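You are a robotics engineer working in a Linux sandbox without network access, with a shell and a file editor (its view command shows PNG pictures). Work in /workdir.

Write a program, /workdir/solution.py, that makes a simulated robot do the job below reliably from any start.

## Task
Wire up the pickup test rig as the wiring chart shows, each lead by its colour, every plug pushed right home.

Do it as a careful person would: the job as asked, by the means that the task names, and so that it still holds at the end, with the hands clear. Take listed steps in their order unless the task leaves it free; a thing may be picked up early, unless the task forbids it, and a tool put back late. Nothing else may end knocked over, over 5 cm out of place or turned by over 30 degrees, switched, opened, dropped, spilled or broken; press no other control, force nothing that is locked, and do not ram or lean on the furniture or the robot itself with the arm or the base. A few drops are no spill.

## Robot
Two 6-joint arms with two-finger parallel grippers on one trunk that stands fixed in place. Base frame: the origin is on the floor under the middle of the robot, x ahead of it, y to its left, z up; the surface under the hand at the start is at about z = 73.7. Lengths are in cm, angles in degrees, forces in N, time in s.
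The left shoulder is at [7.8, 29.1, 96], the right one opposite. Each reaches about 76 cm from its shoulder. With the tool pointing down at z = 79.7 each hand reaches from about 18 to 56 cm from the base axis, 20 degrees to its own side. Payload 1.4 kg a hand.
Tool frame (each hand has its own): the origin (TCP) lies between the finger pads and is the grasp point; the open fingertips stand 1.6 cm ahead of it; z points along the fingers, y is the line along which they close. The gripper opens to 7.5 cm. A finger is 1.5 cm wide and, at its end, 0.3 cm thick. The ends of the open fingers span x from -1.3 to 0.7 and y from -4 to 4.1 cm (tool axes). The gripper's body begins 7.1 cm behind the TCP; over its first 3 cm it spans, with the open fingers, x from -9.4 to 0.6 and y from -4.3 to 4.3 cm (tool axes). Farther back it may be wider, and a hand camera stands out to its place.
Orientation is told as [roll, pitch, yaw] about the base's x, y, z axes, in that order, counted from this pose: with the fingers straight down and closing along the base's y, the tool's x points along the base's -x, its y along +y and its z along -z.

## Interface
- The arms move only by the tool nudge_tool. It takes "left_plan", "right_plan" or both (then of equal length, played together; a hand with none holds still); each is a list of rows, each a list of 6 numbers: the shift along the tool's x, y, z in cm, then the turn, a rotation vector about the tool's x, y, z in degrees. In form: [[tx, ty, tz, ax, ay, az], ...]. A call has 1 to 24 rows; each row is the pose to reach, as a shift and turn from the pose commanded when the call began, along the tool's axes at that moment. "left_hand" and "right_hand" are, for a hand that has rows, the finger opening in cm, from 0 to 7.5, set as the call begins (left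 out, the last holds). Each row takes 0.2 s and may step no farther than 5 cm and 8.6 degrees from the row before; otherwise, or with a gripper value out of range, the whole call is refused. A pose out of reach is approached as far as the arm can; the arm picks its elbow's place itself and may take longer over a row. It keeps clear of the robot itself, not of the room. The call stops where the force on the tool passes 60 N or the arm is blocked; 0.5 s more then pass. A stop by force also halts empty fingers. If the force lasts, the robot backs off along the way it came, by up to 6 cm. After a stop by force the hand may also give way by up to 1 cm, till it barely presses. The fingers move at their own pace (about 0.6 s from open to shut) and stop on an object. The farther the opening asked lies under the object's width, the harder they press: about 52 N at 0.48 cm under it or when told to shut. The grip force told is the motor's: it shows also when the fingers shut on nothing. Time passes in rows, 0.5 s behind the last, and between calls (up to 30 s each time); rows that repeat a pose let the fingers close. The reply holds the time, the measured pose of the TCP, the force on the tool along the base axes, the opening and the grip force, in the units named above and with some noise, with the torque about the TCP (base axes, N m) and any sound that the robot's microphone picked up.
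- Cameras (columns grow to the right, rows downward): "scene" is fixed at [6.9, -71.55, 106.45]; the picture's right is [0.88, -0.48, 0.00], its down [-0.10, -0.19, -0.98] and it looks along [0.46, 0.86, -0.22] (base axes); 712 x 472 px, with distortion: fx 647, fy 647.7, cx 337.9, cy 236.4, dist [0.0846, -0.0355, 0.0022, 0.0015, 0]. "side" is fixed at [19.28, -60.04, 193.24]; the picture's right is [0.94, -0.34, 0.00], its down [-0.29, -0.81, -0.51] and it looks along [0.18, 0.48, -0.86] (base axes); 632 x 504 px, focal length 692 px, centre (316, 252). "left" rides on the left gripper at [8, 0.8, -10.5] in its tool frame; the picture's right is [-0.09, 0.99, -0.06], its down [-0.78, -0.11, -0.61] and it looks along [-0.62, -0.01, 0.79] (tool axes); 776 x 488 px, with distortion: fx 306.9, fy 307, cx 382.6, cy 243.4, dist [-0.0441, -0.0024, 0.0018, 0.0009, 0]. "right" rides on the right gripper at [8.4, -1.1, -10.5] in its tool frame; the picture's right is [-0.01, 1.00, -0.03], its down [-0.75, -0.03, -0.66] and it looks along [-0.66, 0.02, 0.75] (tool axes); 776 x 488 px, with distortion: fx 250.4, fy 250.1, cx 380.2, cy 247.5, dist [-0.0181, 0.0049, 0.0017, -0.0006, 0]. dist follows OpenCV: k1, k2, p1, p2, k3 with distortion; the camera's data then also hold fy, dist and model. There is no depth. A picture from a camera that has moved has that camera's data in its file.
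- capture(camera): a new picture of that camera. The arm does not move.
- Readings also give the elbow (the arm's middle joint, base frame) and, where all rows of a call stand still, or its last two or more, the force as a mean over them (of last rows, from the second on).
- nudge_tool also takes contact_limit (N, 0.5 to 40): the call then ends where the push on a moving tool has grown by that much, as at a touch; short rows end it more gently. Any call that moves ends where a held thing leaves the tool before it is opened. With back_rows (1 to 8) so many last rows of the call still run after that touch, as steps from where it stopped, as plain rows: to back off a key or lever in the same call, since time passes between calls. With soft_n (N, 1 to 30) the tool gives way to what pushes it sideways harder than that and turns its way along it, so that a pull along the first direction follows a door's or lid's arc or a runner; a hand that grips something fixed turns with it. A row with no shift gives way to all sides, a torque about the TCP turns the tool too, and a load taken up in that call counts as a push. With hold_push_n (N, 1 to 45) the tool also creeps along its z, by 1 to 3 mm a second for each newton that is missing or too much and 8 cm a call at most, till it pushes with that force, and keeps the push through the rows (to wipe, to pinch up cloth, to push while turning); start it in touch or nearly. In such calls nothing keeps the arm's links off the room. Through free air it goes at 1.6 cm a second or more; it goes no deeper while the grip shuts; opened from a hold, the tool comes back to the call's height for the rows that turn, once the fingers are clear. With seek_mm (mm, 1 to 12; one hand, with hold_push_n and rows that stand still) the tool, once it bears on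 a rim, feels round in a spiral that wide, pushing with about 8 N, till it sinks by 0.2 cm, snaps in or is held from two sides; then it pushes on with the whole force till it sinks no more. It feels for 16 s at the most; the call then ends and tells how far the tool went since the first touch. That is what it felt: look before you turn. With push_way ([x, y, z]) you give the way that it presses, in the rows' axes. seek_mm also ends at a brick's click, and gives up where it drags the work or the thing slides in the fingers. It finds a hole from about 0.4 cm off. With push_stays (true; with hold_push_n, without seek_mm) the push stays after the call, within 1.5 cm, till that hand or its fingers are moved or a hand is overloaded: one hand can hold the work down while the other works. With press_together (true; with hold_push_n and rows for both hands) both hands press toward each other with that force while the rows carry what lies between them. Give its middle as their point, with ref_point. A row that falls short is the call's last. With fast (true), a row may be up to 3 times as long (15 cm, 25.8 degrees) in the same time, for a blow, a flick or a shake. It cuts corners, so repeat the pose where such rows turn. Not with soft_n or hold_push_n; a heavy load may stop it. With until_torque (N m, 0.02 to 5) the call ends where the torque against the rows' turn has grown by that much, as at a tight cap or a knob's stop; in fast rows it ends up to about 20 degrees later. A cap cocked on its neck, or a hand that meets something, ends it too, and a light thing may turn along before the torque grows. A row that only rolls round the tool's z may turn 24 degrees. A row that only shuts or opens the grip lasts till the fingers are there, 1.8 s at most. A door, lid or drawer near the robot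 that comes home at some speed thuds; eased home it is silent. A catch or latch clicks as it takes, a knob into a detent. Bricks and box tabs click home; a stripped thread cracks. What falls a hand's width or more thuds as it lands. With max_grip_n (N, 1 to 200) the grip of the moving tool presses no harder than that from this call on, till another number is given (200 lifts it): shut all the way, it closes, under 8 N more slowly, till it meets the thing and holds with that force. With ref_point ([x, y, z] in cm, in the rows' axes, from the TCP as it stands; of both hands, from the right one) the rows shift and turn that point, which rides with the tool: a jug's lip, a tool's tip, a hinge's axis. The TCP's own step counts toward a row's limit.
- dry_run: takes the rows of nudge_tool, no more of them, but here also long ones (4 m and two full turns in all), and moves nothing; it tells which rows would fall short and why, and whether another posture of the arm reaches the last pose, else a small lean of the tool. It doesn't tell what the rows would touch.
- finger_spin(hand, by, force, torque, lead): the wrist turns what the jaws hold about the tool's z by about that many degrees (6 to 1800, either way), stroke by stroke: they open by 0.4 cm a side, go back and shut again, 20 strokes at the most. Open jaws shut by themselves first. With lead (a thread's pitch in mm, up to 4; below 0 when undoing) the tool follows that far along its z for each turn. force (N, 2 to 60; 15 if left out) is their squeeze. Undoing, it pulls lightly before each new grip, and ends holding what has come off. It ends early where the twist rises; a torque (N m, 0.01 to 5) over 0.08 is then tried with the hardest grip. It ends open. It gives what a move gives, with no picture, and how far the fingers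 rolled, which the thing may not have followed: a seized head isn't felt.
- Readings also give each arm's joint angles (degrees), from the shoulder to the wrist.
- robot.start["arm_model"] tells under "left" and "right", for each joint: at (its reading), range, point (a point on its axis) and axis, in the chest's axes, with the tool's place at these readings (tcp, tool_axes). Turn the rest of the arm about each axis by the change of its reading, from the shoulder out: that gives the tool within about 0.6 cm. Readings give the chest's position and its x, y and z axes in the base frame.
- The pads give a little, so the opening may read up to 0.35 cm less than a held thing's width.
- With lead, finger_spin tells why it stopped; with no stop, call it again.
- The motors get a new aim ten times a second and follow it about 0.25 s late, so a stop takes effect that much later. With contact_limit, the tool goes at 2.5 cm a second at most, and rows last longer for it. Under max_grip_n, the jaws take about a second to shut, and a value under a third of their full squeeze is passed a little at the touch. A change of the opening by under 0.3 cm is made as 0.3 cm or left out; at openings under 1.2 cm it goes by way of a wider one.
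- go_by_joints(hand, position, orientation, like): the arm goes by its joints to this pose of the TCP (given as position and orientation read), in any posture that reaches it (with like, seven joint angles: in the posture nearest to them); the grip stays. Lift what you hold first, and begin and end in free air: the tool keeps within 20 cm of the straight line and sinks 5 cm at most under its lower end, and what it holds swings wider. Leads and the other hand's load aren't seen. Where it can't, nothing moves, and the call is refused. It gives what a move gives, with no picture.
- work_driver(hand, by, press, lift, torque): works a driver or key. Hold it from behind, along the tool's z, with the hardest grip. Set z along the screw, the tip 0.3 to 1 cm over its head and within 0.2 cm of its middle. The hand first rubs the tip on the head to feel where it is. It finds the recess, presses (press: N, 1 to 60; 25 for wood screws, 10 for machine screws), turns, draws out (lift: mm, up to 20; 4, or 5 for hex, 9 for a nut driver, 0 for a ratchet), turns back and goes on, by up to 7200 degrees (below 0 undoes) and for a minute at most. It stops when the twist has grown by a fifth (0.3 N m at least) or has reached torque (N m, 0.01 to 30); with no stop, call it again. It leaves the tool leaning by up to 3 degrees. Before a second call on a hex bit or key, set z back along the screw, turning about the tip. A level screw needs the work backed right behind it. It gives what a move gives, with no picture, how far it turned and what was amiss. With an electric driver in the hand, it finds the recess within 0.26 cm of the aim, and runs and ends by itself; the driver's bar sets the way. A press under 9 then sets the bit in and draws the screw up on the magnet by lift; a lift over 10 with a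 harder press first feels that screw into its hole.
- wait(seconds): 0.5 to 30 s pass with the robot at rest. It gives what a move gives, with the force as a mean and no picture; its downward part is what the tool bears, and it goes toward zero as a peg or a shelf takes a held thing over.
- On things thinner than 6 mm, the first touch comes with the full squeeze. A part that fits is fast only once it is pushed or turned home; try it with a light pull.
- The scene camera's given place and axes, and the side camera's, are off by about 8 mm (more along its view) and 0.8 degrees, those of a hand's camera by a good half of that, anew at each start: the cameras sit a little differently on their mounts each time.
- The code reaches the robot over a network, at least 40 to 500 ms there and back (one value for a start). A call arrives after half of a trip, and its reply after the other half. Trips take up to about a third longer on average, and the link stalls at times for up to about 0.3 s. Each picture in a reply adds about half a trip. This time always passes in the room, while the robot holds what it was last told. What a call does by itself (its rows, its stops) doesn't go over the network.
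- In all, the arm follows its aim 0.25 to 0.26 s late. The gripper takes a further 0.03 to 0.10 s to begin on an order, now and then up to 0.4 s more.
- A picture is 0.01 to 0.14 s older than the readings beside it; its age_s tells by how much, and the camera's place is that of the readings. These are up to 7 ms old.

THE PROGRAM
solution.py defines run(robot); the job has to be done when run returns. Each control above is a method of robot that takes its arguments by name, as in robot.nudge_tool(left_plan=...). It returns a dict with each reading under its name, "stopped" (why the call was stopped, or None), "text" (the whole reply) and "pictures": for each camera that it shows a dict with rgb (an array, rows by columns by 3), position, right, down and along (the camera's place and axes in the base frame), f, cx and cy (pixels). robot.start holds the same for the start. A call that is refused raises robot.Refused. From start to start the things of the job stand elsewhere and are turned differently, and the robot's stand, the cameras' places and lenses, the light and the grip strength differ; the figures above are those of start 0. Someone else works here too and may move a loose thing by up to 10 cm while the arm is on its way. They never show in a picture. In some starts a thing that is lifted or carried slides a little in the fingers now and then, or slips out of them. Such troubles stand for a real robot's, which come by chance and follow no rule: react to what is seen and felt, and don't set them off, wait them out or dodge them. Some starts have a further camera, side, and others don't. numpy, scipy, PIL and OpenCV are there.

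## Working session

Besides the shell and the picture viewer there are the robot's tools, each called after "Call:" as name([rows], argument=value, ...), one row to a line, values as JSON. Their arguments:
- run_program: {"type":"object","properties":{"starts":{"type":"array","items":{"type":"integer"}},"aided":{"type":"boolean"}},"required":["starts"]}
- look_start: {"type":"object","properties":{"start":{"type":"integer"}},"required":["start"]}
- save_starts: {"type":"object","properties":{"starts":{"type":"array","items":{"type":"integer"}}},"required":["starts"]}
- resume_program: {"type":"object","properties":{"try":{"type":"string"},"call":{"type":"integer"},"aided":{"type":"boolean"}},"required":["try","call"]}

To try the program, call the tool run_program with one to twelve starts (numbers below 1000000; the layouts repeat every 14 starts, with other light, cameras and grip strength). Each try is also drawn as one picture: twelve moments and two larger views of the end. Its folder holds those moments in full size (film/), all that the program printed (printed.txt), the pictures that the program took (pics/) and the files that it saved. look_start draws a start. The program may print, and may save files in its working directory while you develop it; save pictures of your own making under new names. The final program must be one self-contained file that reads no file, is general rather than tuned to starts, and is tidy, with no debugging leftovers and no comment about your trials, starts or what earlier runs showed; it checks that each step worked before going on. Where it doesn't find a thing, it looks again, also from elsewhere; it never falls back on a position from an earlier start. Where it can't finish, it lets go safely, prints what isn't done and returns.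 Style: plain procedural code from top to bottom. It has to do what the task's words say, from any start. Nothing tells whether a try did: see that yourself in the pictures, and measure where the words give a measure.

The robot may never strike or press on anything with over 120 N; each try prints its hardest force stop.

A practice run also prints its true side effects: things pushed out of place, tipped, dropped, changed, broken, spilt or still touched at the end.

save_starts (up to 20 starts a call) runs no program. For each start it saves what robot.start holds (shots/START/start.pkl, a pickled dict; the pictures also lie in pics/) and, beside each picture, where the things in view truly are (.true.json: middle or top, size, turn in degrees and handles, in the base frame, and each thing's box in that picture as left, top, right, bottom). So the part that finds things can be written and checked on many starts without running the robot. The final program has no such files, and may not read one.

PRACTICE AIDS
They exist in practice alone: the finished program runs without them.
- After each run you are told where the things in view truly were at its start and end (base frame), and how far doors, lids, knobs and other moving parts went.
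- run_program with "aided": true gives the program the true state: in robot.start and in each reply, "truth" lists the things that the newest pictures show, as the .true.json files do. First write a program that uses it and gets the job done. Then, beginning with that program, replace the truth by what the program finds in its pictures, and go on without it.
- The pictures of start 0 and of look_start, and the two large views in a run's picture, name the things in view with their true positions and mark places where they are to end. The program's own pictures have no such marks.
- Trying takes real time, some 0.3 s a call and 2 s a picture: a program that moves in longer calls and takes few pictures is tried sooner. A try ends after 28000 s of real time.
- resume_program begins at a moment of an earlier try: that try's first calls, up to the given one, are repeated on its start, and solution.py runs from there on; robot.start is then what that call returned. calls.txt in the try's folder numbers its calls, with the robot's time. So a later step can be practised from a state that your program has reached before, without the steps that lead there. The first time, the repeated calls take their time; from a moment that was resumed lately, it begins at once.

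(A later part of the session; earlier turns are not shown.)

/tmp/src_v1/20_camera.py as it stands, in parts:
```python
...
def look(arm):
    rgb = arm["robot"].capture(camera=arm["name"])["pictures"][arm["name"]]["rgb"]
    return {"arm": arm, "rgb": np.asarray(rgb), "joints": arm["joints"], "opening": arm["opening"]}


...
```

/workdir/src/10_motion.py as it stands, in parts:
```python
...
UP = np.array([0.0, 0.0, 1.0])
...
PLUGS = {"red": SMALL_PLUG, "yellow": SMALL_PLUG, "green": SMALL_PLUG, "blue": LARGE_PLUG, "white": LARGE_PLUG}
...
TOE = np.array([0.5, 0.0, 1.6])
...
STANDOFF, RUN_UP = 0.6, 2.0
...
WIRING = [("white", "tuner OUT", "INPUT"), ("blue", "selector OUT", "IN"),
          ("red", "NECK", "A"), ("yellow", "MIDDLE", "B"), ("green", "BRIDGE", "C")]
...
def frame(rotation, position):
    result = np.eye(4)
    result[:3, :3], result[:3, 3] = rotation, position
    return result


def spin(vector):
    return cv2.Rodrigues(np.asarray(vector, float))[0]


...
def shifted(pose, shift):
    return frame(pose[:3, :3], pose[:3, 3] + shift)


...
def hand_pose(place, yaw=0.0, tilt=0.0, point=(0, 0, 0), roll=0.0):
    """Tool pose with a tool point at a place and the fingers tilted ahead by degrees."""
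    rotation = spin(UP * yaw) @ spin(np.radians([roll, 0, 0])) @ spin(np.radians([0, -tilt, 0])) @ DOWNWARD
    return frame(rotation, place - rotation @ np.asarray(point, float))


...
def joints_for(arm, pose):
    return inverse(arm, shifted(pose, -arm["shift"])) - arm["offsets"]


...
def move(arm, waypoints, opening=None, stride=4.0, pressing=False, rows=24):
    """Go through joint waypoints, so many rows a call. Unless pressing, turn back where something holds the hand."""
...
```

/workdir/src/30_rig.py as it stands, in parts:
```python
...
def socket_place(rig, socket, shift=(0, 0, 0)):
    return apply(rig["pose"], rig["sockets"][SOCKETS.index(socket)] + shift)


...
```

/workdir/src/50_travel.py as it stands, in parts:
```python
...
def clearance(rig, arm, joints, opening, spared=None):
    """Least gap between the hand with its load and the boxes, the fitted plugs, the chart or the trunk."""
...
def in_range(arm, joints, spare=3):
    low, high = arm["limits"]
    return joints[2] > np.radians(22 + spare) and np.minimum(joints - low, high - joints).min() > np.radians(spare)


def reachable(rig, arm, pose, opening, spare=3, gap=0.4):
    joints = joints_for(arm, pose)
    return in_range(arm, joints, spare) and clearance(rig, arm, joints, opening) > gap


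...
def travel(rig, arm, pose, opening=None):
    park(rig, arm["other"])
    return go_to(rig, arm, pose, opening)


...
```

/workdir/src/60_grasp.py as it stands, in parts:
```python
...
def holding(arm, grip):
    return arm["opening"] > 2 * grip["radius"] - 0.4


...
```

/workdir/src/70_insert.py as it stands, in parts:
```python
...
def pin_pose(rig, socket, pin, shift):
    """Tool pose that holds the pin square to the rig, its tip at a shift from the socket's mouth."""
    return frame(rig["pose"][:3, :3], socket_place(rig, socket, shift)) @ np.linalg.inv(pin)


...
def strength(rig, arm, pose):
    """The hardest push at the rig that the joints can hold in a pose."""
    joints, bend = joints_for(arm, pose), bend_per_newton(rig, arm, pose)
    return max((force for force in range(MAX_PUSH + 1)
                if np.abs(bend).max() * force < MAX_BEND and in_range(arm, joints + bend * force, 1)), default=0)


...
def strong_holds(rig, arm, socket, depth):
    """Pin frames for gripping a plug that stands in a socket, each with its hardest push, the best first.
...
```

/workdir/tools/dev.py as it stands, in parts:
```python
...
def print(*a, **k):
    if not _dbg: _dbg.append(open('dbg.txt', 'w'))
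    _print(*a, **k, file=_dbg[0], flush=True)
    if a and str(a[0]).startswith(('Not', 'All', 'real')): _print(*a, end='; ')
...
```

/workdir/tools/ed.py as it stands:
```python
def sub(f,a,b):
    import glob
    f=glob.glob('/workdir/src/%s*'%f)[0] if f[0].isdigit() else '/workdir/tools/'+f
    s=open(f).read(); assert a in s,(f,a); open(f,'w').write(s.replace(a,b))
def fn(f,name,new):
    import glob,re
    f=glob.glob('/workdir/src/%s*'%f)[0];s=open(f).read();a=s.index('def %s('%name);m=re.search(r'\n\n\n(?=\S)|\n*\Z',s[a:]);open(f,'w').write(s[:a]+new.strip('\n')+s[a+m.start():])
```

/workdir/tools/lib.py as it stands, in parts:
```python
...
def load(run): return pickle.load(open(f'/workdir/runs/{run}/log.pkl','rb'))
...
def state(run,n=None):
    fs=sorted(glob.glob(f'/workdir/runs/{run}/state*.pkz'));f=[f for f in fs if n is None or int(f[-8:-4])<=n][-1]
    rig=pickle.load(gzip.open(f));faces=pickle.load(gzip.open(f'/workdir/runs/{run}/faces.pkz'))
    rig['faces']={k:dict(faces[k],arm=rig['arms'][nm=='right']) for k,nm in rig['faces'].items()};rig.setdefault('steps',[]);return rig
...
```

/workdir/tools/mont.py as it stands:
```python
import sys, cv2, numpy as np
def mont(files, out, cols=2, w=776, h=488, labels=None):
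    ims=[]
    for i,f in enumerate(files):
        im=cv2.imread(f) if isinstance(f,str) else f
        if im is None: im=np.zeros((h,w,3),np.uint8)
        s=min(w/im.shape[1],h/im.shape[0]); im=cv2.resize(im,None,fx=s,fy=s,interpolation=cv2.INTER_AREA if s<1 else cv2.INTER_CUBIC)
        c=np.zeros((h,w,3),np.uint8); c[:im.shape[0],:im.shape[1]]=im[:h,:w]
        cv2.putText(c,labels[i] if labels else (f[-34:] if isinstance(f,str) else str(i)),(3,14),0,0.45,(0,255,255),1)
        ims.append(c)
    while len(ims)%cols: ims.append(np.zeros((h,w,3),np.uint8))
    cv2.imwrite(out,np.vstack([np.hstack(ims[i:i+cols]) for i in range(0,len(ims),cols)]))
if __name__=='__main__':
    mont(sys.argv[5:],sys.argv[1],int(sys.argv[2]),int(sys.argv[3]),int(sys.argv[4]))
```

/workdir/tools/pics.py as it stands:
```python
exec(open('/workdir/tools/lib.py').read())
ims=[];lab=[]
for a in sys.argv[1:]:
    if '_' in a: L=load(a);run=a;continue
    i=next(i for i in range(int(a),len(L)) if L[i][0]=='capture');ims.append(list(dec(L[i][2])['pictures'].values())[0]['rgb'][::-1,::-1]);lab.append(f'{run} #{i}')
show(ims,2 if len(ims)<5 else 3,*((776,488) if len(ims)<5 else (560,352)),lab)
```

Call:
run_program(starts=[32,34,39,41,28,38], aided=true)

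```text
start 32: the program ran to its end; ended at 1443 s after 987 calls; force stops 0; side effects: none; picture: runs/026_start32/film.png
truly, at the start (base frame, cm): red lead middle [35.7, 37.8, 74.8]; red jack plug middle [26.1, 37.3, 74.5], turned 73.0 degrees; red jack plug middle [26.3, 40.4, 74.5], turned 108.0 degrees; yellow lead middle [28.6, -29.6, 74.3]; yellow jack plug middle [22.2, -19.6, 74.5], turned -93.0 degrees; yellow jack plug middle [27.7, -15.4, 74.5], turned 23.0 degrees; green lead middle [28.9, -17.6, 74.3]; green jack plug middle [23.2, -2.6, 74.5], turned 18.0 degrees; green jack plug middle [29.4, 2.6, 74.5], turned 19.0 degrees; blue lead middle [34.6, 28.2, 74.4]; blue jack plug middle [24.8, 29.1, 74.6], turned 33.0 degrees; blue jack plug middle [24.0, 34.7, 74.6], turned 83.0 degrees; white lead middle [36.3, 23.9, 74.5]; white jack plug middle [27.5, 16.3, 74.6], turned 123.0 degrees; white jack plug middle [25.3, 19.6, 74.6], turned 123.0 degrees; cream pickup box middle [30.6, 55.6, 75.7], turned -112.0 degrees
truly, at the end (base frame, cm): red lead middle [37.8, 14.4, 76.1]; red jack plug middle [45.1, 7.6, 78.1], turned -96.0 degrees; red jack plug middle [46.2, 19.6, 78.1], turned -95.0 degrees; yellow lead middle [38.3, 13.3, 75.4]; yellow jack plug middle [44.7, 2.9, 78.1], turned -93.0 degrees; yellow jack plug middle [46.8, 25.5, 78.1], turned 85.0 degrees; green lead middle [32.9, 15.1, 75.1]; green jack plug middle [44.2, -1.7, 78.1], turned -95.0 degrees; green jack plug middle [47.4, 31.5, 78.1], turned -93.0 degrees; blue lead middle [36.3, -14.4, 76.9]; blue jack plug middle [43.2, -17.6, 78.1], turned -96.0 degrees; blue jack plug middle [44.2, -7.7, 78.1], turned -95.0 degrees; white lead middle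 [34.5, -24.1, 77.1]; white jack plug middle [42.7, -23.0, 78.1], turned -94.0 degrees; white jack plug middle [41.7, -33.2, 78.1], turned 82.0 degrees; cream pickup box middle [30.6, 55.6, 75.7], turned -112.0 degrees
All ten plugs are home.; real 1870 s, cpu 62 s, calls 988;

start 34: the program ran to its end; ended at 1941 s after 1257 calls; force stops 0; side effects: none; picture: runs/026_start34/film.png
truly, at the start (base frame, cm): red lead middle [26.4, 44.9, 75.4]; red jack plug middle [15.7, 46.6, 75.6], turned 74.0 degrees; red jack plug middle [18.5, 48.9, 75.5], turned 84.0 degrees; yellow lead middle [31.3, -15.3, 75.4]; yellow jack plug middle [33.1, -0.8, 75.5], turned -12.0 degrees; yellow jack plug middle [34.0, -2.7, 75.5], turned -2.0 degrees; green lead middle [24.3, -7.6, 75.2]; green jack plug middle [16.5, 6.1, 75.5], turned 2.0 degrees; green jack plug middle [20.4, 12.0, 75.5], turned 42.0 degrees; blue lead middle [32.8, 35.0, 75.8]; blue jack plug middle [18.5, 35.8, 75.7], turned 84.0 degrees; blue jack plug middle [25.9, 38.9, 75.7], turned 69.0 degrees; white lead middle [33.1, 25.9, 75.8]; white jack plug middle [23.0, 23.0, 75.7], turned 61.0 degrees; white jack plug middle [21.4, 32.6, 75.7], turned 74.0 degrees; cream pickup box middle [26.9, 63.7, 76.7], turned -97.0 degrees
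truly, at the end (base frame, cm): red lead middle [39.6, 22.1, 78.5]; red jack plug middle [44.2, 16.9, 79.2], turned -92.0 degrees; red jack plug middle [44.4, 28.9, 79.2], turned -91.0 degrees; yellow lead middle [36.0, 19.4, 76.8]; yellow jack plug middle [44.1, 12.2, 79.2], turned -91.0 degrees; yellow jack plug middle [44.4, 34.9, 79.1], turned -88.0 degrees; green lead middle [28.7, 22.6, 76.1]; green jack plug middle [44.6, 40.9, 79.2], turned -74.0 degrees; green jack plug middle [44.0, 7.5, 79.2], turned -90.0 degrees; blue lead middle [33.7, -2.9, 78.0]; blue jack plug middle [44.4, 1.6, 79.2], turned -91.0 degrees; blue jack plug middle [44.3, -8.4, 79.2], turned -90.0 degrees; white lead middle [33.5, -18.1, 77.2]; white jack plug middle [44.0, -24.1, 79.2], turned -89.0 degrees; white jack plug middle [44.2, -13.8, 79.2], turned -91.0 degrees; cream pickup box middle [26.9, 63.7, 76.7], turned -97.0 degrees
All ten plugs are home.; real 2300 s, cpu 67 s, calls 1258;

start 39: the program ran to its end; ended at 1168 s after 866 calls; force stops 0; side effects: none; picture: runs/026_start39/film.png
truly, at the start (base frame, cm): red lead middle [39.6, 52.8, 75.7]; red jack plug middle [33.6, 44.3, 75.6], turned 133.0 degrees; red jack plug middle [31.4, 47.8, 75.5], turned 123.0 degrees; yellow lead middle [29.4, -14.5, 75.5]; yellow jack plug middle [31.7, -2.8, 75.5], turned -9.0 degrees; yellow jack plug middle [34.3, -0.1, 75.5], turned -16.0 degrees; green lead middle [28.0, -23.5, 75.2]; green jack plug middle [22.0, -6.0, 75.5], turned 33.0 degrees; green jack plug middle [28.4, -6.5, 75.5], turned -5.0 degrees; blue lead middle [34.7, 37.7, 75.6]; blue jack plug middle [29.1, 35.5, 75.7], turned 71.0 degrees; blue jack plug middle [19.5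, 36.9, 75.7], turned 103.0 degrees; white lead middle [39.0, 23.8, 75.7]; white jack plug middle [28.8, 17.2, 75.7], turned 81.0 degrees; white jack plug middle [28.6, 22.6, 75.7], turned 127.0 degrees
truly, at the end (base frame, cm): red lead middle [40.7, 22.7, 77.0]; red jack plug middle [48.0, 28.6, 79.2], turned -88.0 degrees; red jack plug middle [48.2, 16.7, 79.2], turned -83.0 degrees; yellow lead middle [36.4, 21.4, 76.2]; yellow jack plug middle [47.8, 34.6, 79.2], turned -88.0 degrees; yellow jack plug middle [48.4, 12.0, 79.2], turned -88.0 degrees; green lead middle [38.3, 20.6, 77.6]; green jack plug middle [47.6, 40.6, 79.1], turned -85.0 degrees; green jack plug middle [48.5, 7.3, 79.2], turned -88.0 degrees; blue lead middle [41.2, -1.3, 77.2]; blue jack plug middle [49.4, -8.6, 79.2], turned 92.0 degrees; blue jack plug middle [49.2, 1.4, 79.2], turned -89.0 degrees; white lead middle [42.8, -16.8, 77.0]; white jack plug middle [49.6, -14.0, 79.2], turned -87.0 degrees; white jack plug middle [49.8, -24.3, 79.2], turned 90.0 degrees; cream pickup box middle [28.3, 64.5, 76.7], turned -49.0 degrees
All ten plugs are home.; real 1482 s, cpu 50 s, calls 867;

start 41: the program ran to its end; ended at 1172 s after 873 calls; force stops 0; side effects: none; picture: runs/026_start41/film.png
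truly, at the start (base frame, cm): red lead middle [40.4, 52.7, 74.0]; red jack plug middle [34.5, 51.3, 73.8], turned 134.0 degrees; red jack plug middle [29.3, 51.2, 73.8], turned 72.0 degrees; yellow lead middle [25.2, -18.8, 73.6]; yellow jack plug middle [20.5, -8.6, 73.8], turned 17.0 degrees; yellow jack plug middle [34.3, -4.1, 73.8], turned -36.0 degrees; green lead middle [28.5, -16.0, 73.6]; green jack plug middle [23.0, 1.4, 73.8], turned 13.0 degrees; green jack plug middle [26.9, 2.2, 73.8], turned 13.0 degrees; blue lead middle [32.5, 44.0, 73.7]; blue jack plug middle [21.1, 42.0, 74.0], turned 94.0 degrees; blue jack plug middle [20.8, 46.0, 74.0], turned 93.0 degrees; white lead middle [39.6, 35.5, 74.1]; white jack plug middle [28.3, 29.1, 74.0], turned 101.0 degrees; white jack plug middle [28.3, 38.1, 74.0], turned 98.0 degrees
truly, at the end (base frame, cm): red lead middle [41.0, 28.6, 75.7]; red jack plug middle [45.1, 35.1, 77.5], turned -86.0 degrees; red jack plug middle [45.8, 23.1, 77.5], turned -86.0 degrees; yellow lead middle [39.9, 23.4, 76.6]; yellow jack plug middle [46.0, 18.4, 77.5], turned -86.0 degrees; yellow jack plug middle [44.8, 41.1, 77.5], turned -86.0 degrees; green lead middle [38.1, 28.4, 75.0]; green jack plug middle [46.3, 13.8, 77.5], turned 93.0 degrees; green jack plug middle [44.4, 47.1, 77.4], turned -58.0 degrees; blue lead middle [38.4, 2.7, 76.6]; blue jack plug middle [47.7, -2.1, 77.5], turned 93.0 degrees; blue jack plug middle [47.1, 7.9, 77.5], turned -87.0 degrees; white lead middle [42.4, -9.6, 75.0]; white jack plug middle [48.6, -17.8, 77.5], turned 93.0 degrees; white jack plug middle [48.0, -7.5, 77.5], turned -81.0 degrees; cream pickup box middle [23.2, 70.3, 75.1], turned -33.0 degrees
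All ten plugs are home.; real 1603 s, cpu 49 s, calls 874;

start 28: the program ran to its end; ended at 3476 s after 2311 calls; force stops 0; side effects: none; picture: runs/026_start28/film.png
truly, at the start (base frame, cm): red lead middle [31.8, 39.3, 74.1]; red jack plug middle [21.1, 38.0, 74.3], turned 90.0 degrees; red jack plug middle [22.9, 42.4, 74.2], turned 80.0 degrees; yellow lead middle [42.2, -24.0, 74.1]; yellow jack plug middle [33.6, -13.0, 74.2], turned 53.0 degrees; yellow jack plug middle [42.8, -10.3, 74.2], turned 9.0 degrees; green lead middle [45.6, -15.2, 74.0]; green jack plug middle [37.0, -1.5, 74.2], turned -117.0 degrees; green jack plug middle [36.6, 1.2, 74.2], turned 37.0 degrees; blue lead middle [38.1, 32.5, 74.6]; blue jack plug middle [30.4, 29.3, 74.4], turned 53.0 degrees; blue jack plug middle [25.1, 32.7, 74.4], turned 105.0 degrees; white lead middle [38.9, 13.9, 74.1]; white jack plug middle [28.0, 18.2, 74.4], turned 61.0 degrees; white jack plug middle [30.1, 21.9, 74.4], turned 60.0 degrees
truly, at the end (base frame, cm): red lead middle [42.9, 19.7, 75.8]; red jack plug middle [51.4, 26.3, 77.9], turned -84.0 degrees; red jack plug middle [52.5, 14.4, 77.9], turned -84.0 degrees; yellow lead middle [45.5, 13.1, 76.2]; yellow jack plug middle [53.0, 9.7, 77.9], turned -84.0 degrees; yellow jack plug middle [50.8, 32.3, 77.9], turned -84.0 degrees; green lead middle [43.3, 16.7, 76.4]; green jack plug middle [50.2, 38.2, 77.9], turned -84.0 degrees; green jack plug middle [53.4, 5.0, 77.9], turned 93.0 degrees; blue lead middle [45.7, -4.5, 75.0]; blue jack plug middle [55.5, -10.8, 77.9], turned 96.0 degrees; blue jack plug middle [44.6, -8.0, 74.4], turned -70.0 degrees; white lead middle [48.3, -21.2, 75.7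]; white jack plug middle [57.0, -26.4, 77.9], turned -85.0 degrees; white jack plug middle [56.0, -16.2, 77.9], turned -84.0 degrees; cream pickup box middle [28.1, 60.0, 75.4], turned -69.0 degrees
Not done: blue plug in selector OUT; real 4213 s, cpu 131 s, calls 2312;

start 38: the program ran to its end; ended at 2989 s after 1867 calls; force stops 0; side effects: none; picture: runs/026_start38/film.png
truly, at the start (base frame, cm): red lead middle [40.5, 18.2, 73.8]; red jack plug middle [30.6, 16.1, 73.9], turned 91.0 degrees; red jack plug middle [30.6, 20.1, 73.9], turned 92.0 degrees; yellow lead middle [29.5, -26.8, 73.7]; yellow jack plug middle [32.8, -13.2, 73.9], turned -22.0 degrees; yellow jack plug middle [36.5, -14.7, 73.9], turned -22.0 degrees; green lead middle [26.4, -48.6, 73.4]; green jack plug middle [27.8, -31.1, 74.0], turned -106.0 degrees; green jack plug middle [31.8, -31.0, 73.9], turned 173.0 degrees; blue lead middle [47.9, 25.4, 74.0]; blue jack plug middle [46.1, 25.3, 74.1], turned 19.0 degrees; blue jack plug middle [34.7, 33.6, 74.1], turned 41.0 degrees; white lead middle [50.7, 7.3, 74.7]; white jack plug middle [39.6, 13.4, 74.1], turned -125.0 degrees; white jack plug middle [41.9, 10.1, 74.1], turned 76.0 degrees
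truly, at the end (base frame, cm): red lead middle [44.0, 5.6, 75.2]; red jack plug middle [44.6, 1.1, 74.3], turned -81.0 degrees; red jack plug middle [54.3, 11.5, 77.6], turned -86.0 degrees; yellow lead middle [42.2, 5.9, 74.6]; yellow jack plug middle [54.8, 17.5, 77.6], turned -94.0 degrees; yellow jack plug middle [53.1, -5.1, 77.6], turned -94.0 degrees; green lead middle [39.7, 4.8, 74.6]; green jack plug middle [55.2, 23.5, 77.6], turned -94.0 degrees; green jack plug middle [52.7, -9.8, 77.6], turned -93.0 degrees; blue lead middle [43.8, -19.1, 75.8]; blue jack plug middle [52.0, -25.7, 77.6], turned -96.0 degrees; blue jack plug middle [52.8, -15.7, 77.6], turned 86.0 degrees; white lead middle [43.9, -33.1, 75.2]; white jack plug middle [50.8, -41.4, 77.6], turned -94.0 degrees; white jack plug middle [51.6, -31.1, 77.6], turned -88.0 degrees; cream pickup box middle [38.1, 48.4, 75.2], turned -64.0 degrees
Not done: red plug in A; real 3145 s, cpu 100 s, calls 1868;
```

```bash
cd /workdir && python3 tools/steps.py -o 026 | cut -c1-170 | awk '{c[$1]++} {print}' | head -90; grep -h sway runs/026_*/dbg.txt | awk '{print $2}' | sort -n | tr '\n' ' '
```

```text
026_start28 70 steps SURVEY:
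  b 6 #459 l(43,-2)t35r0>selector,OUT w1.28
  b 7 #482 r(24,28)t35r0>IN
  b 8 #499 r(43,-2)t35r0>IN w1.26 p-0/-1 s0.48 g1.02(1.4) h57,-55,44 snap27 g-0.1(1.4)
  b 9 #573 l(30,14)t0r1>42,6,30 w1.3
  b 10 #601 l(43,6)t35r0>selector,OUT w1.28
  b 11 #621 l(43,6)t0r1>30,-10,-135 w1.28
  b 12 #649 r(30,-11)t0r1>45,-4,-45 w1.28
  b 13 #674 l(46,-4)t35r0>selector,OUT w1.28
  b 14 #695 l(45,-4)t15r0>44,6,60 w1.3
  b 15 #722 l(44,5)t35r0>selector,OUT w1.28
  g 0 #1124 l(37,-1)t0r1>45,1,30 w0.34
  b 0 #1455 l(44,6)t0r0>35,-6,-90 w1.3 NOTE held back [ 7.   9.5 -5.8] [ 4.2    settle NOTE held back [10.6  5.  -9.6] [ 3.67   UP settle NOTE held back [ 7.2  6.6 -4.8] 
  b 2 #1510 l(46,3)t15r0>39,-10,-60 w1.3 NOTE held back [ 4.9  9.  -1.6] [ 3.62   settle NOTE held back [14.5  4.6 -9.6] [ 4.44   UP settle
  b 6 #1613 r(45,-9)t0r0>39,-21,-60 w1.28
  b 7 #1637 l(39,-19)t35r0>selector,OUT w1.28
  b 8 #1659 r(39,-19)t0r0>38,-1,45 w1.28
  b 9 #1687 l(38,-2)t35r0>selector,OUT w1.28
  b 10 #1708 l(38,-2)t0r1>42,-6,30 w1.28
  b 11 #1731 l(42,-6)t35r0>selector,OUT w1.28
  b 12 #1755 l(43,-6)t0r1>32,-9,-120 w1.28
  b 13 #1787 l(32,-9)t35r0>selector,OUT w1.28
  b 14 #1811 l(32,-9)t0r1>30,-15,-135 w1.28
  b 15 #1834 l(32,-14)t35r0>selector,OUT w1.28
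  b 6 #2043 r(38,-17)t0r0>38,-1,45 w1.3
  b 7 #2070 l(38,-2)t35r0>selector,OUT w1.32
  b 8 #2091 l(37,-2)t0r1>42,-6,30 w1.28
  b 9 #2115 l(43,-6)t35r0>selector,OUT w1.28
  b 10 #2139 r(43,-6)t0r0>38,-18,-60 w1.28
  b 11 #2165 l(38,-16)t35r0>selector,OUT w1.3
  b 12 #2186 r(38,-16)t0r0>38,-1,45 w1.3
  b 13 #2212 r(38,-2)t0r0>44,-7,0 w1.28
  b 14 #2233 l(44,-8)t35r0>selector,OUT w1.3
  b 15 #2254 l(44,-8)t35r0>selector,OUT w1.28
026_start32 25 steps SURVEY:
  y 1 #625 l(37,4)t0r0>35,22,30 w0.0
  y 5 #757 l(40,-4)t0r0>roll20,33,24,45 w1.01 NOROUTE UP
  y 6 #788 l(33,24)t35r0>B w0.98 p-14/-13 snap12 g-0.1(1.5)
026_start34 31 steps SURVEY:
  b 4 #362 l(24,8)t0r1>30,18,45 SHORT
  b 5 #374 settle r(24,8)t0r0>33,3,-30 w1.29
  b 6 #400 r(33,3)t35r0>IN w1.29 p-2/-2 snap10 g-0.14(1.6)
  r 1 #474 l(20,46)t35r0>NECK w0.99 p3/2 s2.39 BACK p3/2 s2.54 BACK p3/2 s0.41 g0.38(1.5) h52,55,36 g0.1(1.6) h45,-55,35 snap15 g-0.14(1.6)
  y 0 #716 l(33,-1)t0r1>32,12,45 w1.39
  y 2 #759 l(33,-1)t0r0>30,19,60 w1.02 NOTE held back [ 10.5   0.8 -18. ] [ 2.1 UP settle
  y 6 #910 l(33,26)t0r0>32,34,90 w0.99
  y 7 #947 l(32,34)t35r0>MIDDLE w0.99 p-0/1 snap17 g-0.02(1.6)
  g 2 #1061 NOPLAN
  g 0 #1100 r(16,6)t-28r1>DRAG20,28,-25,105 w0.23
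026_start38 67 steps SURVEY:
  r 6 #613 l(38,-6)t0r1>45,-3,30 w0.99
  r 7 #644 l(46,-2)t0r1>44,12,45 w1.08
  r 8 #670 l(44,11)t0r0>41,0,-60 w1.02
  r 9 #694 l(41,1)t35r0>A w0.99
  r 10 #717 r(41,0)t0r0>44,-6,-45 w0.99
  r 11 #740 l(44,-4)t35r0>A w0.99
  r 12 #762 l(44,-4)t15r0>44,12,30 w0.99
  r 13 #787 r(44,11)t25r0>45,1,-45 w0.99
  r 14 #811 l(45,2)t35r0>A w0.99
  r 15 #833 l(45,2)t15r0>45,-4,-45 w1.02
  g 2 #1041 l(36,-1)t0r0>DRAG6,28,17,-60 w0.22
  r 1 #1186 l(45,-3)t25r0>38,19,45 w1.08
  r 6 #1299 l(46,6)t0r0>41,0,-60 w0.99
  r 7 #1321 l(42,1)t35r0>A LOST
  r 8 #1328 l(41,1)t35r0>A LOST
  r 9 #1335 l(41,1)t0r0>47,4,60 w0.99
  r 10 #1360 l(47,3)t35r0>A w0.99
  r 11 #1380 l(47,2)t0r0>41,21,45 w0.99
  r 12 #1401 l(40,20)t35r0>A w0.99
  r 13 #1421 l(40,20)t0r0>41,1,-30 w0.99
  r 14 #1443 r(42,2)t0r1>47,-1,-75 w0.99
  r 15 #1467 l(47,-1)t35r0>A LOST
  r 0 #1509 l(47,-1)t35r0>A LOST
  r 1 #1519 l(47,-1)t15r0>38,19,45 w1.05
  r 6 #1629 l(45,6)t0r0>38,18,60 w0.99
  r 7 #1651 l(38,18)t35r0>A w0.99
  r 8 #1671 l(38,17)t0r0>41,3,-30 w0.99
  r 9 #1693 r(43,4)t0r0>42,-6,-45 w0.99
  r 10 #1716 l(42,-5)t35r0>A w0.99
  r 11 #1738 l(42,-5)t15r0>42,9,30 w0.99
  r 12 #1765 l(43,9)t0r0>45,3,15 w0.99
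  r 13 #1784 l(45,2)t35r0>A w0.99
  r 14 #1807 l(45,2)t0r0>39,19,45 w0.0
  r 15 #1821 l(45,1)t0r1>35,16,60 SHORT
  c 0 #1831 settle g-0.14(1.1) g-0.14(1.2) g-0.14(1.5) g-0.1(1.5) g-0.14(1.2) g-0.1(1.4) g-0.14(1.5) g-0.14(1.6) g-0.14(1.4)
026_start39 21 steps SURVEY:
026_start41 22 steps SURVEY:
  w 2 #183 r(37,-9)t35r0>INPUT LOST
  g 0 #700 l(29,15)t35r0>C w0.99 p-1/0 NOMATCH s0.38 g0.26(1.3) h57,45,44 snap15 g-0.14(1.2)
0.34 0.34 0.36 0.36 0.37 0.37 0.38 0.40 0.40 0.40 0.40 0.41 0.41 0.41 0.41 0.41 0.42 0.43 0.48 0.49 0.52 2.39 2.54 
```

```bash
cd /workdir && cat > /tmp/e.py <<'E'
exec(open('/workdir/tools/ed.py').read())
fn('70','show_plug','''
def show_poses(rig, arm, socket, pin):
    """Three poses that lead up to a socket, the plug dipped less in each."""
    for choices in (((0.6, 6.5), (0.45, 8.5), (0.3, 10.5)), ((0.3, 4), (0.15, 6), (0, 6.5)), ((0, STANDOFF + RUN_UP),)):
        poses = [pin_pose(rig, socket, pin @ frame(spin([0, -dip, 0]), np.zeros(3)), (-back, 0, 0)) for dip, back in choices]
        yield next((pose for pose in poses if in_range(arm, joints_for(arm, shifted(pose, UP * 2)), 1)), poses[-1])


def show_plug(rig, arm, socket, grip, pin):
    """Bring the held plug before a socket, seeing it against three backgrounds on the way. Gives the pictures."""
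    views = []
    for pose in show_poses(rig, arm, socket, pin):
        arrived = move(arm, [joints_for(arm, pose)] * 2) if views else travel(rig, arm, pose)
        if not (arrived and holding(arm, grip)):
            print("NOTE no show", len(views))  #D
            return None
        views.append(look(arm))
    return views
''')
E
python3 /tmp/e.py; cat > tools/reach.py <<'E'
exec(open('/workdir/tools/lib.py').read())
seen={}
for d in sorted(glob.glob('runs/02[2356]_*')): seen[int(d.split('start')[1])%14]=d
H=pickle.load(open('/tmp/pins.pkl','rb'));P={h['c']:h['flat'] for h in H}
for s,d in sorted(seen.items()):
    rig=state(d[5:]);o=[]
    for c,*ends in WIRING:
        for k in ends:
            arm=rig['faces'][k]['arm'];arm['load']=[P[c][:3,3]];rig['plugged']={e:w[0] for w in WIRING for e in w[1:] if e!=k}
            J=[joints_for(arm,p) for p in show_poses(rig,arm,k,P[c])];lo,hi=arm['limits']
            m=min(min(np.minimum(j-lo,hi-j).min(),j[2]-np.radians(22)) for j in J);cl=min(clearance(rig,arm,j,1.3) for j in J)
            arm['load']=[];rig['plugged'][k]=c;h=strong_holds(rig,arm,k,PLUGS[c]['pin']*.65)
            g=sum(bool(reachable(rig,arm,hand_pose(socket_place(rig,k,sh),rig['yaw'],t,TOE),2.8,0,0.3)) for *sh,t in ((-3.8, 0, 5, 20), (-3, 1, 5, 8), (-4.5, -1, 6, 25)))
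            o.append('%s%.0f/%.0f/%d/%d'%(arm['name'][0],np.degrees(m),cl,h[0]['force'] if h else 0,g))
    print(s,rig['pose'][:2,3].round(),' '.join(o))
E
OMP_NUM_THREADS=1 python3 tools/reach.py; awk '/== step \(.green., 2\) #1061/,/== step \(.check/' runs/026_start34/dbg.txt | cut -c1-120; python3 tools/pics.py 026_start34 1062 1066 1101 760
```

```text
0 [55.  6.] r34/3/41/3 r36/3/44/3 l23/3/44/1 r31/3/44/2 l36/3/44/3 l29/3/39/3 l38/3/44/3 l25/3/41/3 l37/3/40/3 l8/3/44/2
1 [49.  2.] r36/3/44/3 r28/3/40/3 r33/3/44/3 r41/3/44/3 l41/3/44/3 l36/3/39/3 l42/3/39/3 l33/3/41/3 l40/3/44/3 l27/3/44/3
2 [49. 13.] r40/3/44/3 r39/3/44/3 l39/3/44/3 r35/3/44/3 l31/3/37/3 l36/3/38/3 l32/3/44/3 l42/3/41/3 l38/3/44/3 l43/3/44/3
3 [50.  4.] r41/3/42/3 r36/3/39/3 r33/3/44/3 r41/3/44/3 l40/3/44/3 l39/3/40/3 l38/3/39/3 l36/3/42/3 l40/3/44/3 l30/3/44/3
4 [46. -2.] r25/3/44/3 r19/3/35/3 r38/3/44/3 r33/3/44/3 l37/3/44/3 l43/3/41/3 l34/3/38/3 l40/3/43/3 l36/3/43/3 r31/3/44/3
5 [52. -7.] r33/3/37/3 r33/3/43/3 r39/3/44/3 r38/3/44/3 l32/3/44/3 l16/3/40/2 l35/3/44/3 r24/3/44/2 l34/3/44/3 r32/3/44/3
6 [45.  8.] r36/3/44/3 r24/3/44/3 l38/3/44/3 r41/3/44/3 l28/3/36/3 l36/3/29/3 l29/3/40/3 l42/3/31/3 l34/3/44/3 l42/3/44/3
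7 [49.  1.] r37/3/43/3 r31/3/40/3 r31/3/44/3 r40/3/44/3 l40/3/44/3 l34/3/39/3 l41/3/39/3 l31/3/41/3 l39/3/44/3 l25/3/44/3
8 [49. 10.] r43/3/44/3 r27/3/44/3 l29/3/44/3 r40/3/44/3 l37/3/40/3 l36/3/39/3 l36/3/41/3 l36/3/37/3 l31/3/42/3 l32/3/44/3
9 [48.  8.] r40/3/44/3 r29/3/40/3 l41/3/44/3 r43/3/44/3 l31/3/35/3 l39/3/39/3 l31/3/40/3 l45/3/42/3 l36/3/44/3 l46/3/44/3
10 [ 54. -10.] r41/3/39/3 r41/3/44/3 r35/3/44/3 r40/3/44/3 l23/3/44/2 l23/3/40/1 l28/3/44/3 r16/3/43/2 l28/3/44/3 r28/3/41/3
11 [50.  7.] r36/3/44/3 r39/3/44/3 l30/3/43/3 r32/3/44/3 l37/3/40/3 l43/3/39/3 l37/3/40/3 l40/3/41/3 l41/3/44/3 l35/3/44/3
12 [52.  8.] r36/3/42/3 r38/3/43/3 l29/3/44/3 r32/3/44/3 l37/3/40/3 l44/3/40/3 l35/3/38/3 l41/3/43/3 l37/3/44/3 l35/3/44/3
13 [48. 14.] r41/3/44/3 r37/3/44/3 l44/3/44/3 r36/3/44/3 l29/3/40/3 l33/3/36/3 l32/3/44/3 l37/3/40/3 l39/3/44/3 l45/3/44/3
== step ('green', 2) #1061 t 1652.6 cpu 56
  seen green [16.23  5.81 75.53] 88 s0.57 #1067
  room 0.00
  no plan 1

== step ('check', 0) #1067 t 1659.8 cpu 57
```

View /workdir/view/a.png

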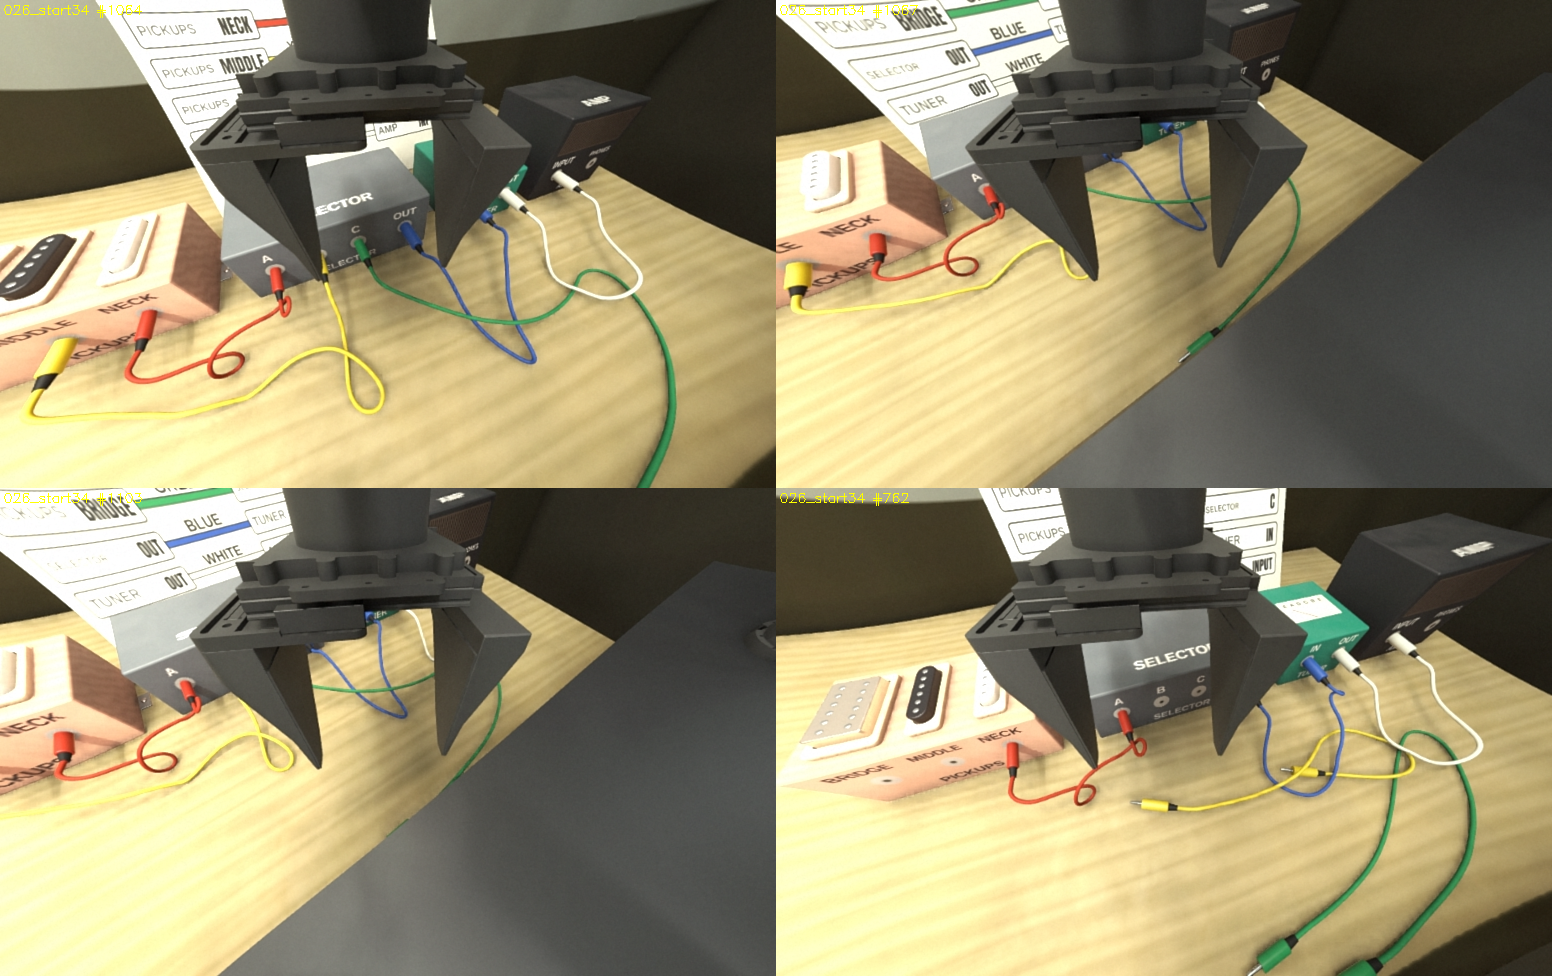

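```bash
cd /workdir && cat > /tmp/t.py <<'E'
exec(open('/workdir/tools/lib.py').read())
H=pickle.load(open('/tmp/pins.pkl','rb'));P={h['c']:h['flat'] for h in H}
for run,k,c in (('026_start28','selector OUT','blue'),('026_start38','A','red')):
    rig=state(run);arm=rig['faces'][k]['arm']
    for dip,b in ((.6,6.5),(.45,8.5)): print(run,dip,np.degrees(joints_for(arm,pin_pose(rig,k,P[c]@frame(spin([0,-dip,0]),np.zeros(3)),(-b,0,0)))))
rig=state('026_start34');print(np.degrees(rig['arms'][0]['limits']))
for k,c,others in (('A','red',['NECK']),('B','yellow',['A']),('B','yellow',['A','C'])):
    for arm in rig['arms']:
        rig['plugged']={o:'red' for o in others};rig['plugged'][k]=c;arm['load']=[]
        print(k,arm['name'],[h['tag'] for h in strong_holds(rig,arm,k,1.0)[:5]])
arm=rig['arms'][0];shape=PLUGS['red'];held=np.array([shape["hold"] - shape["half"] - shape["pin"], 0, 0])
for tilt in (45,52,57,61,65,70):
    o=[]
    for roll in (-65,-55,-45,-35,-20,0,20,35,45,55,65):
        pin = np.linalg.inv(hand_pose(held, 0, tilt, (0, 0, 0.5), roll));away = spin(np.radians([roll, 0, 0])) @ [-1.5, 0, 3.5]
        poses = [pin_pose(rig, 'B', pin, shift) for shift in (away + [1, 0, 0], [1, 0, 0])]
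        o.append('%2d:%4.1f,%4.1f'%(strength(rig,arm,poses[1]),*[clearance(rig,arm,joints_for(arm,p),2.8,'B') for p in poses]))
    print(tilt,' | '.join(o))
E
OMP_NUM_THREADS=1 python3 /tmp/t.py; python3 tools/steps.py 022 023 025 026 | awk '/steps/{printf "\n%s ",$1} {for(i=1;i<=NF;i++) if($i ~ /^snap[0-9]/) printf "%s%s ",$1,substr($i,5)}'
```

```text
026_start28 0.6 [-35.47  79.34  -0.78 102.42   0.58 -40.47]
026_start28 0.45 [-39.38  56.49  44.98  73.48  -5.57 -43.96]
026_start38 0.6 [-33.12  80.81  -0.35 101.02   1.2  -30.91]
026_start38 0.45 [-35.95  56.85  46.92  70.46  -3.43 -33.38]
[[-160.5   -87.96  -11.82  -74.22  -88.   -118.  ]
 [ 160.5   118.04  161.18  101.78   88.    118.  ]]
A left [(61, 45, 44), (57, 55, 44), (61, 55, 44), (52, 55, 43), (57, 45, 41)]
A right [(57, 0, 44), (61, 0, 44), (52, 0, 42), (61, 20, 44), (57, 20, 43)]
B left [(61, 45, 44), (52, 55, 44), (57, 45, 43), (57, 55, 44), (61, 55, 44)]
B right [(57, 0, 44), (61, 0, 44), (52, 0, 43), (57, 20, 44), (61, 20, 44)]
B left [(57, 0, 31), (52, 0, 28), (45, 20, 28), (45, 0, 25), (45, -20, 25)]
B right [(57, 0, 44), (61, 0, 44), (52, 0, 43), (61, 20, 44), (61, -20, 44)]
45  0:-0.2,-0.5 | 15:-0.2,-0.6 | 28: 0.1, 0.2 | 27: 0.8, 0.2 | 25: 1.8, 0.3 | 25: 2.7, 1.2 | 28: 1.8, 0.3 | 32: 0.8, 0.2 | 36: 0.1, 0.2 | 41:-0.2,-0.6 | 38:-0.2,-0.5
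52  0:-0.1,-0.5 |  0:-0.1,-0.5 | 13: 0.1, 0.3 | 26: 0.7, 0.5 | 28: 1.8, 0.5 | 28: 2.7, 0.9 | 31: 1.8, 0.5 | 35: 0.7, 0.5 | 39: 0.1, 0.3 | 44:-0.1,-0.5 | 44:-0.1,-0.5
57  0:-0.1,-0.5 |  0:-0.1,-0.5 |  1: 0.1, 0.3 | 16: 0.7, 0.7 | 31: 1.7, 0.5 | 31: 2.7, 0.7 | 34: 1.7, 0.5 | 39: 0.7, 0.7 | 43: 0.1, 0.3 | 44:-0.1,-0.5 | 44:-0.1,-0.5
61  0:-0.0,-0.5 |  0:-0.0,-0.5 |  0: 0.0, 0.3 |  5: 0.7, 0.0 | 24: 1.7,-0.2 | 34: 2.7,-0.3 | 37: 1.7,-0.1 | 42: 0.7, 0.3 | 44: 0.0, 0.3 | 44:-0.0,-0.5 | 44:-0.0,-0.5
65  0:-0.0,-0.5 |  0:-0.0,-0.5 |  0:-0.0,-0.4 |  0: 0.7,-0.7 | 14: 1.7,-1.1 | 35: 2.3,-1.2 | 41: 1.7,-0.9 | 44: 0.7,-0.5 | 44:-0.0,-0.1 | 44:-0.0,-0.5 | 44:-0.0,-0.5
70  0:-0.0,-0.5 |  0:-0.0,-0.7 |  0:-0.0,-1.2 |  0: 0.6,-1.7 |  0: 1.1,-2.1 | 19: 1.2,-2.3 | 37: 1.3,-2.0 | 44: 0.6,-1.4 | 44:-0.0,-0.9 | 44:-0.0,-0.5 | 43:-0.0,-0.5

022_start0 r27 r30 y27 y24 g24 g27 b27 b27 w21 
022_start1 r24 r27 y18 y30 g24 g33 b36 b30 w39 w30 
022_start10 r30 r24 y30 y33 g24 g27 b27 b27 w27 w27 
022_start6 r15 r14 y17 y15 g17 b13 b13 w12 w10 
022_start8 r24 r21 y27 y27 g27 g27 b27 b30 w21 w21 
023_start0 w21 w27 b27 b24 r27 r27 y27 y33 g27 g27 
023_start2 w17 w18 b13 r10 r14 y10 y12 g14 g10 b17 
023_start3 w30 w33 b30 b27 r27 r27 y24 g33 g27 
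023_start4 b24 b36 r24 r30 y15 y21 g21 g27 
023_start5 w21 b18 b18 r17 r10 y16 y17 g12 g15 c21 
023_start6 w13 w15 b13 b16 r17 r14 y17 y14 g24 g15 
023_start7 w15 w21 b15 b18 r14 r17 y14 y17 g17 g14 
023_start9 w17 w18 b16 b16 r16 r18 y17 y21 g14 g15 
025_start17 w44 w24 b24 b33 r27 r21 y18 y24 g21 g24 
025_start18 w27 w27 b27 b36 r27 r27 y27 y27 g33 g30 
025_start20 w17 w15 b16 b16 r15 r16 y33 y16 g18 g14 
025_start25 w15 w18 b13 b17 r10 r10 y6 y6 g6 g10 
025_start26 w15 w24 b15 b17 r15 r18 y27 y27 g24 g17 
025_start27 w18 w30 b21 b36 r27 r27 y27 y24 g27 g24 
026_start28 w24 w15 b27 r27 r18 y24 y24 g15 g21 
026_start32 w13 w15 b10 b13 r17 r14 y17 y12 g10 g14 
026_start34 w16 w15 b16 b10 r15 r0 y15 y17 g10 g15 
026_start38 w18 w15 b21 b17 r21 y14 y17 g10 g17 
026_start39 w15 w21 b16 b13 r14 r17 y14 y12 g8 g17 
026_start41 w15 w12 b10 b16 r14 r10 y8 y10 g15 g10 
```

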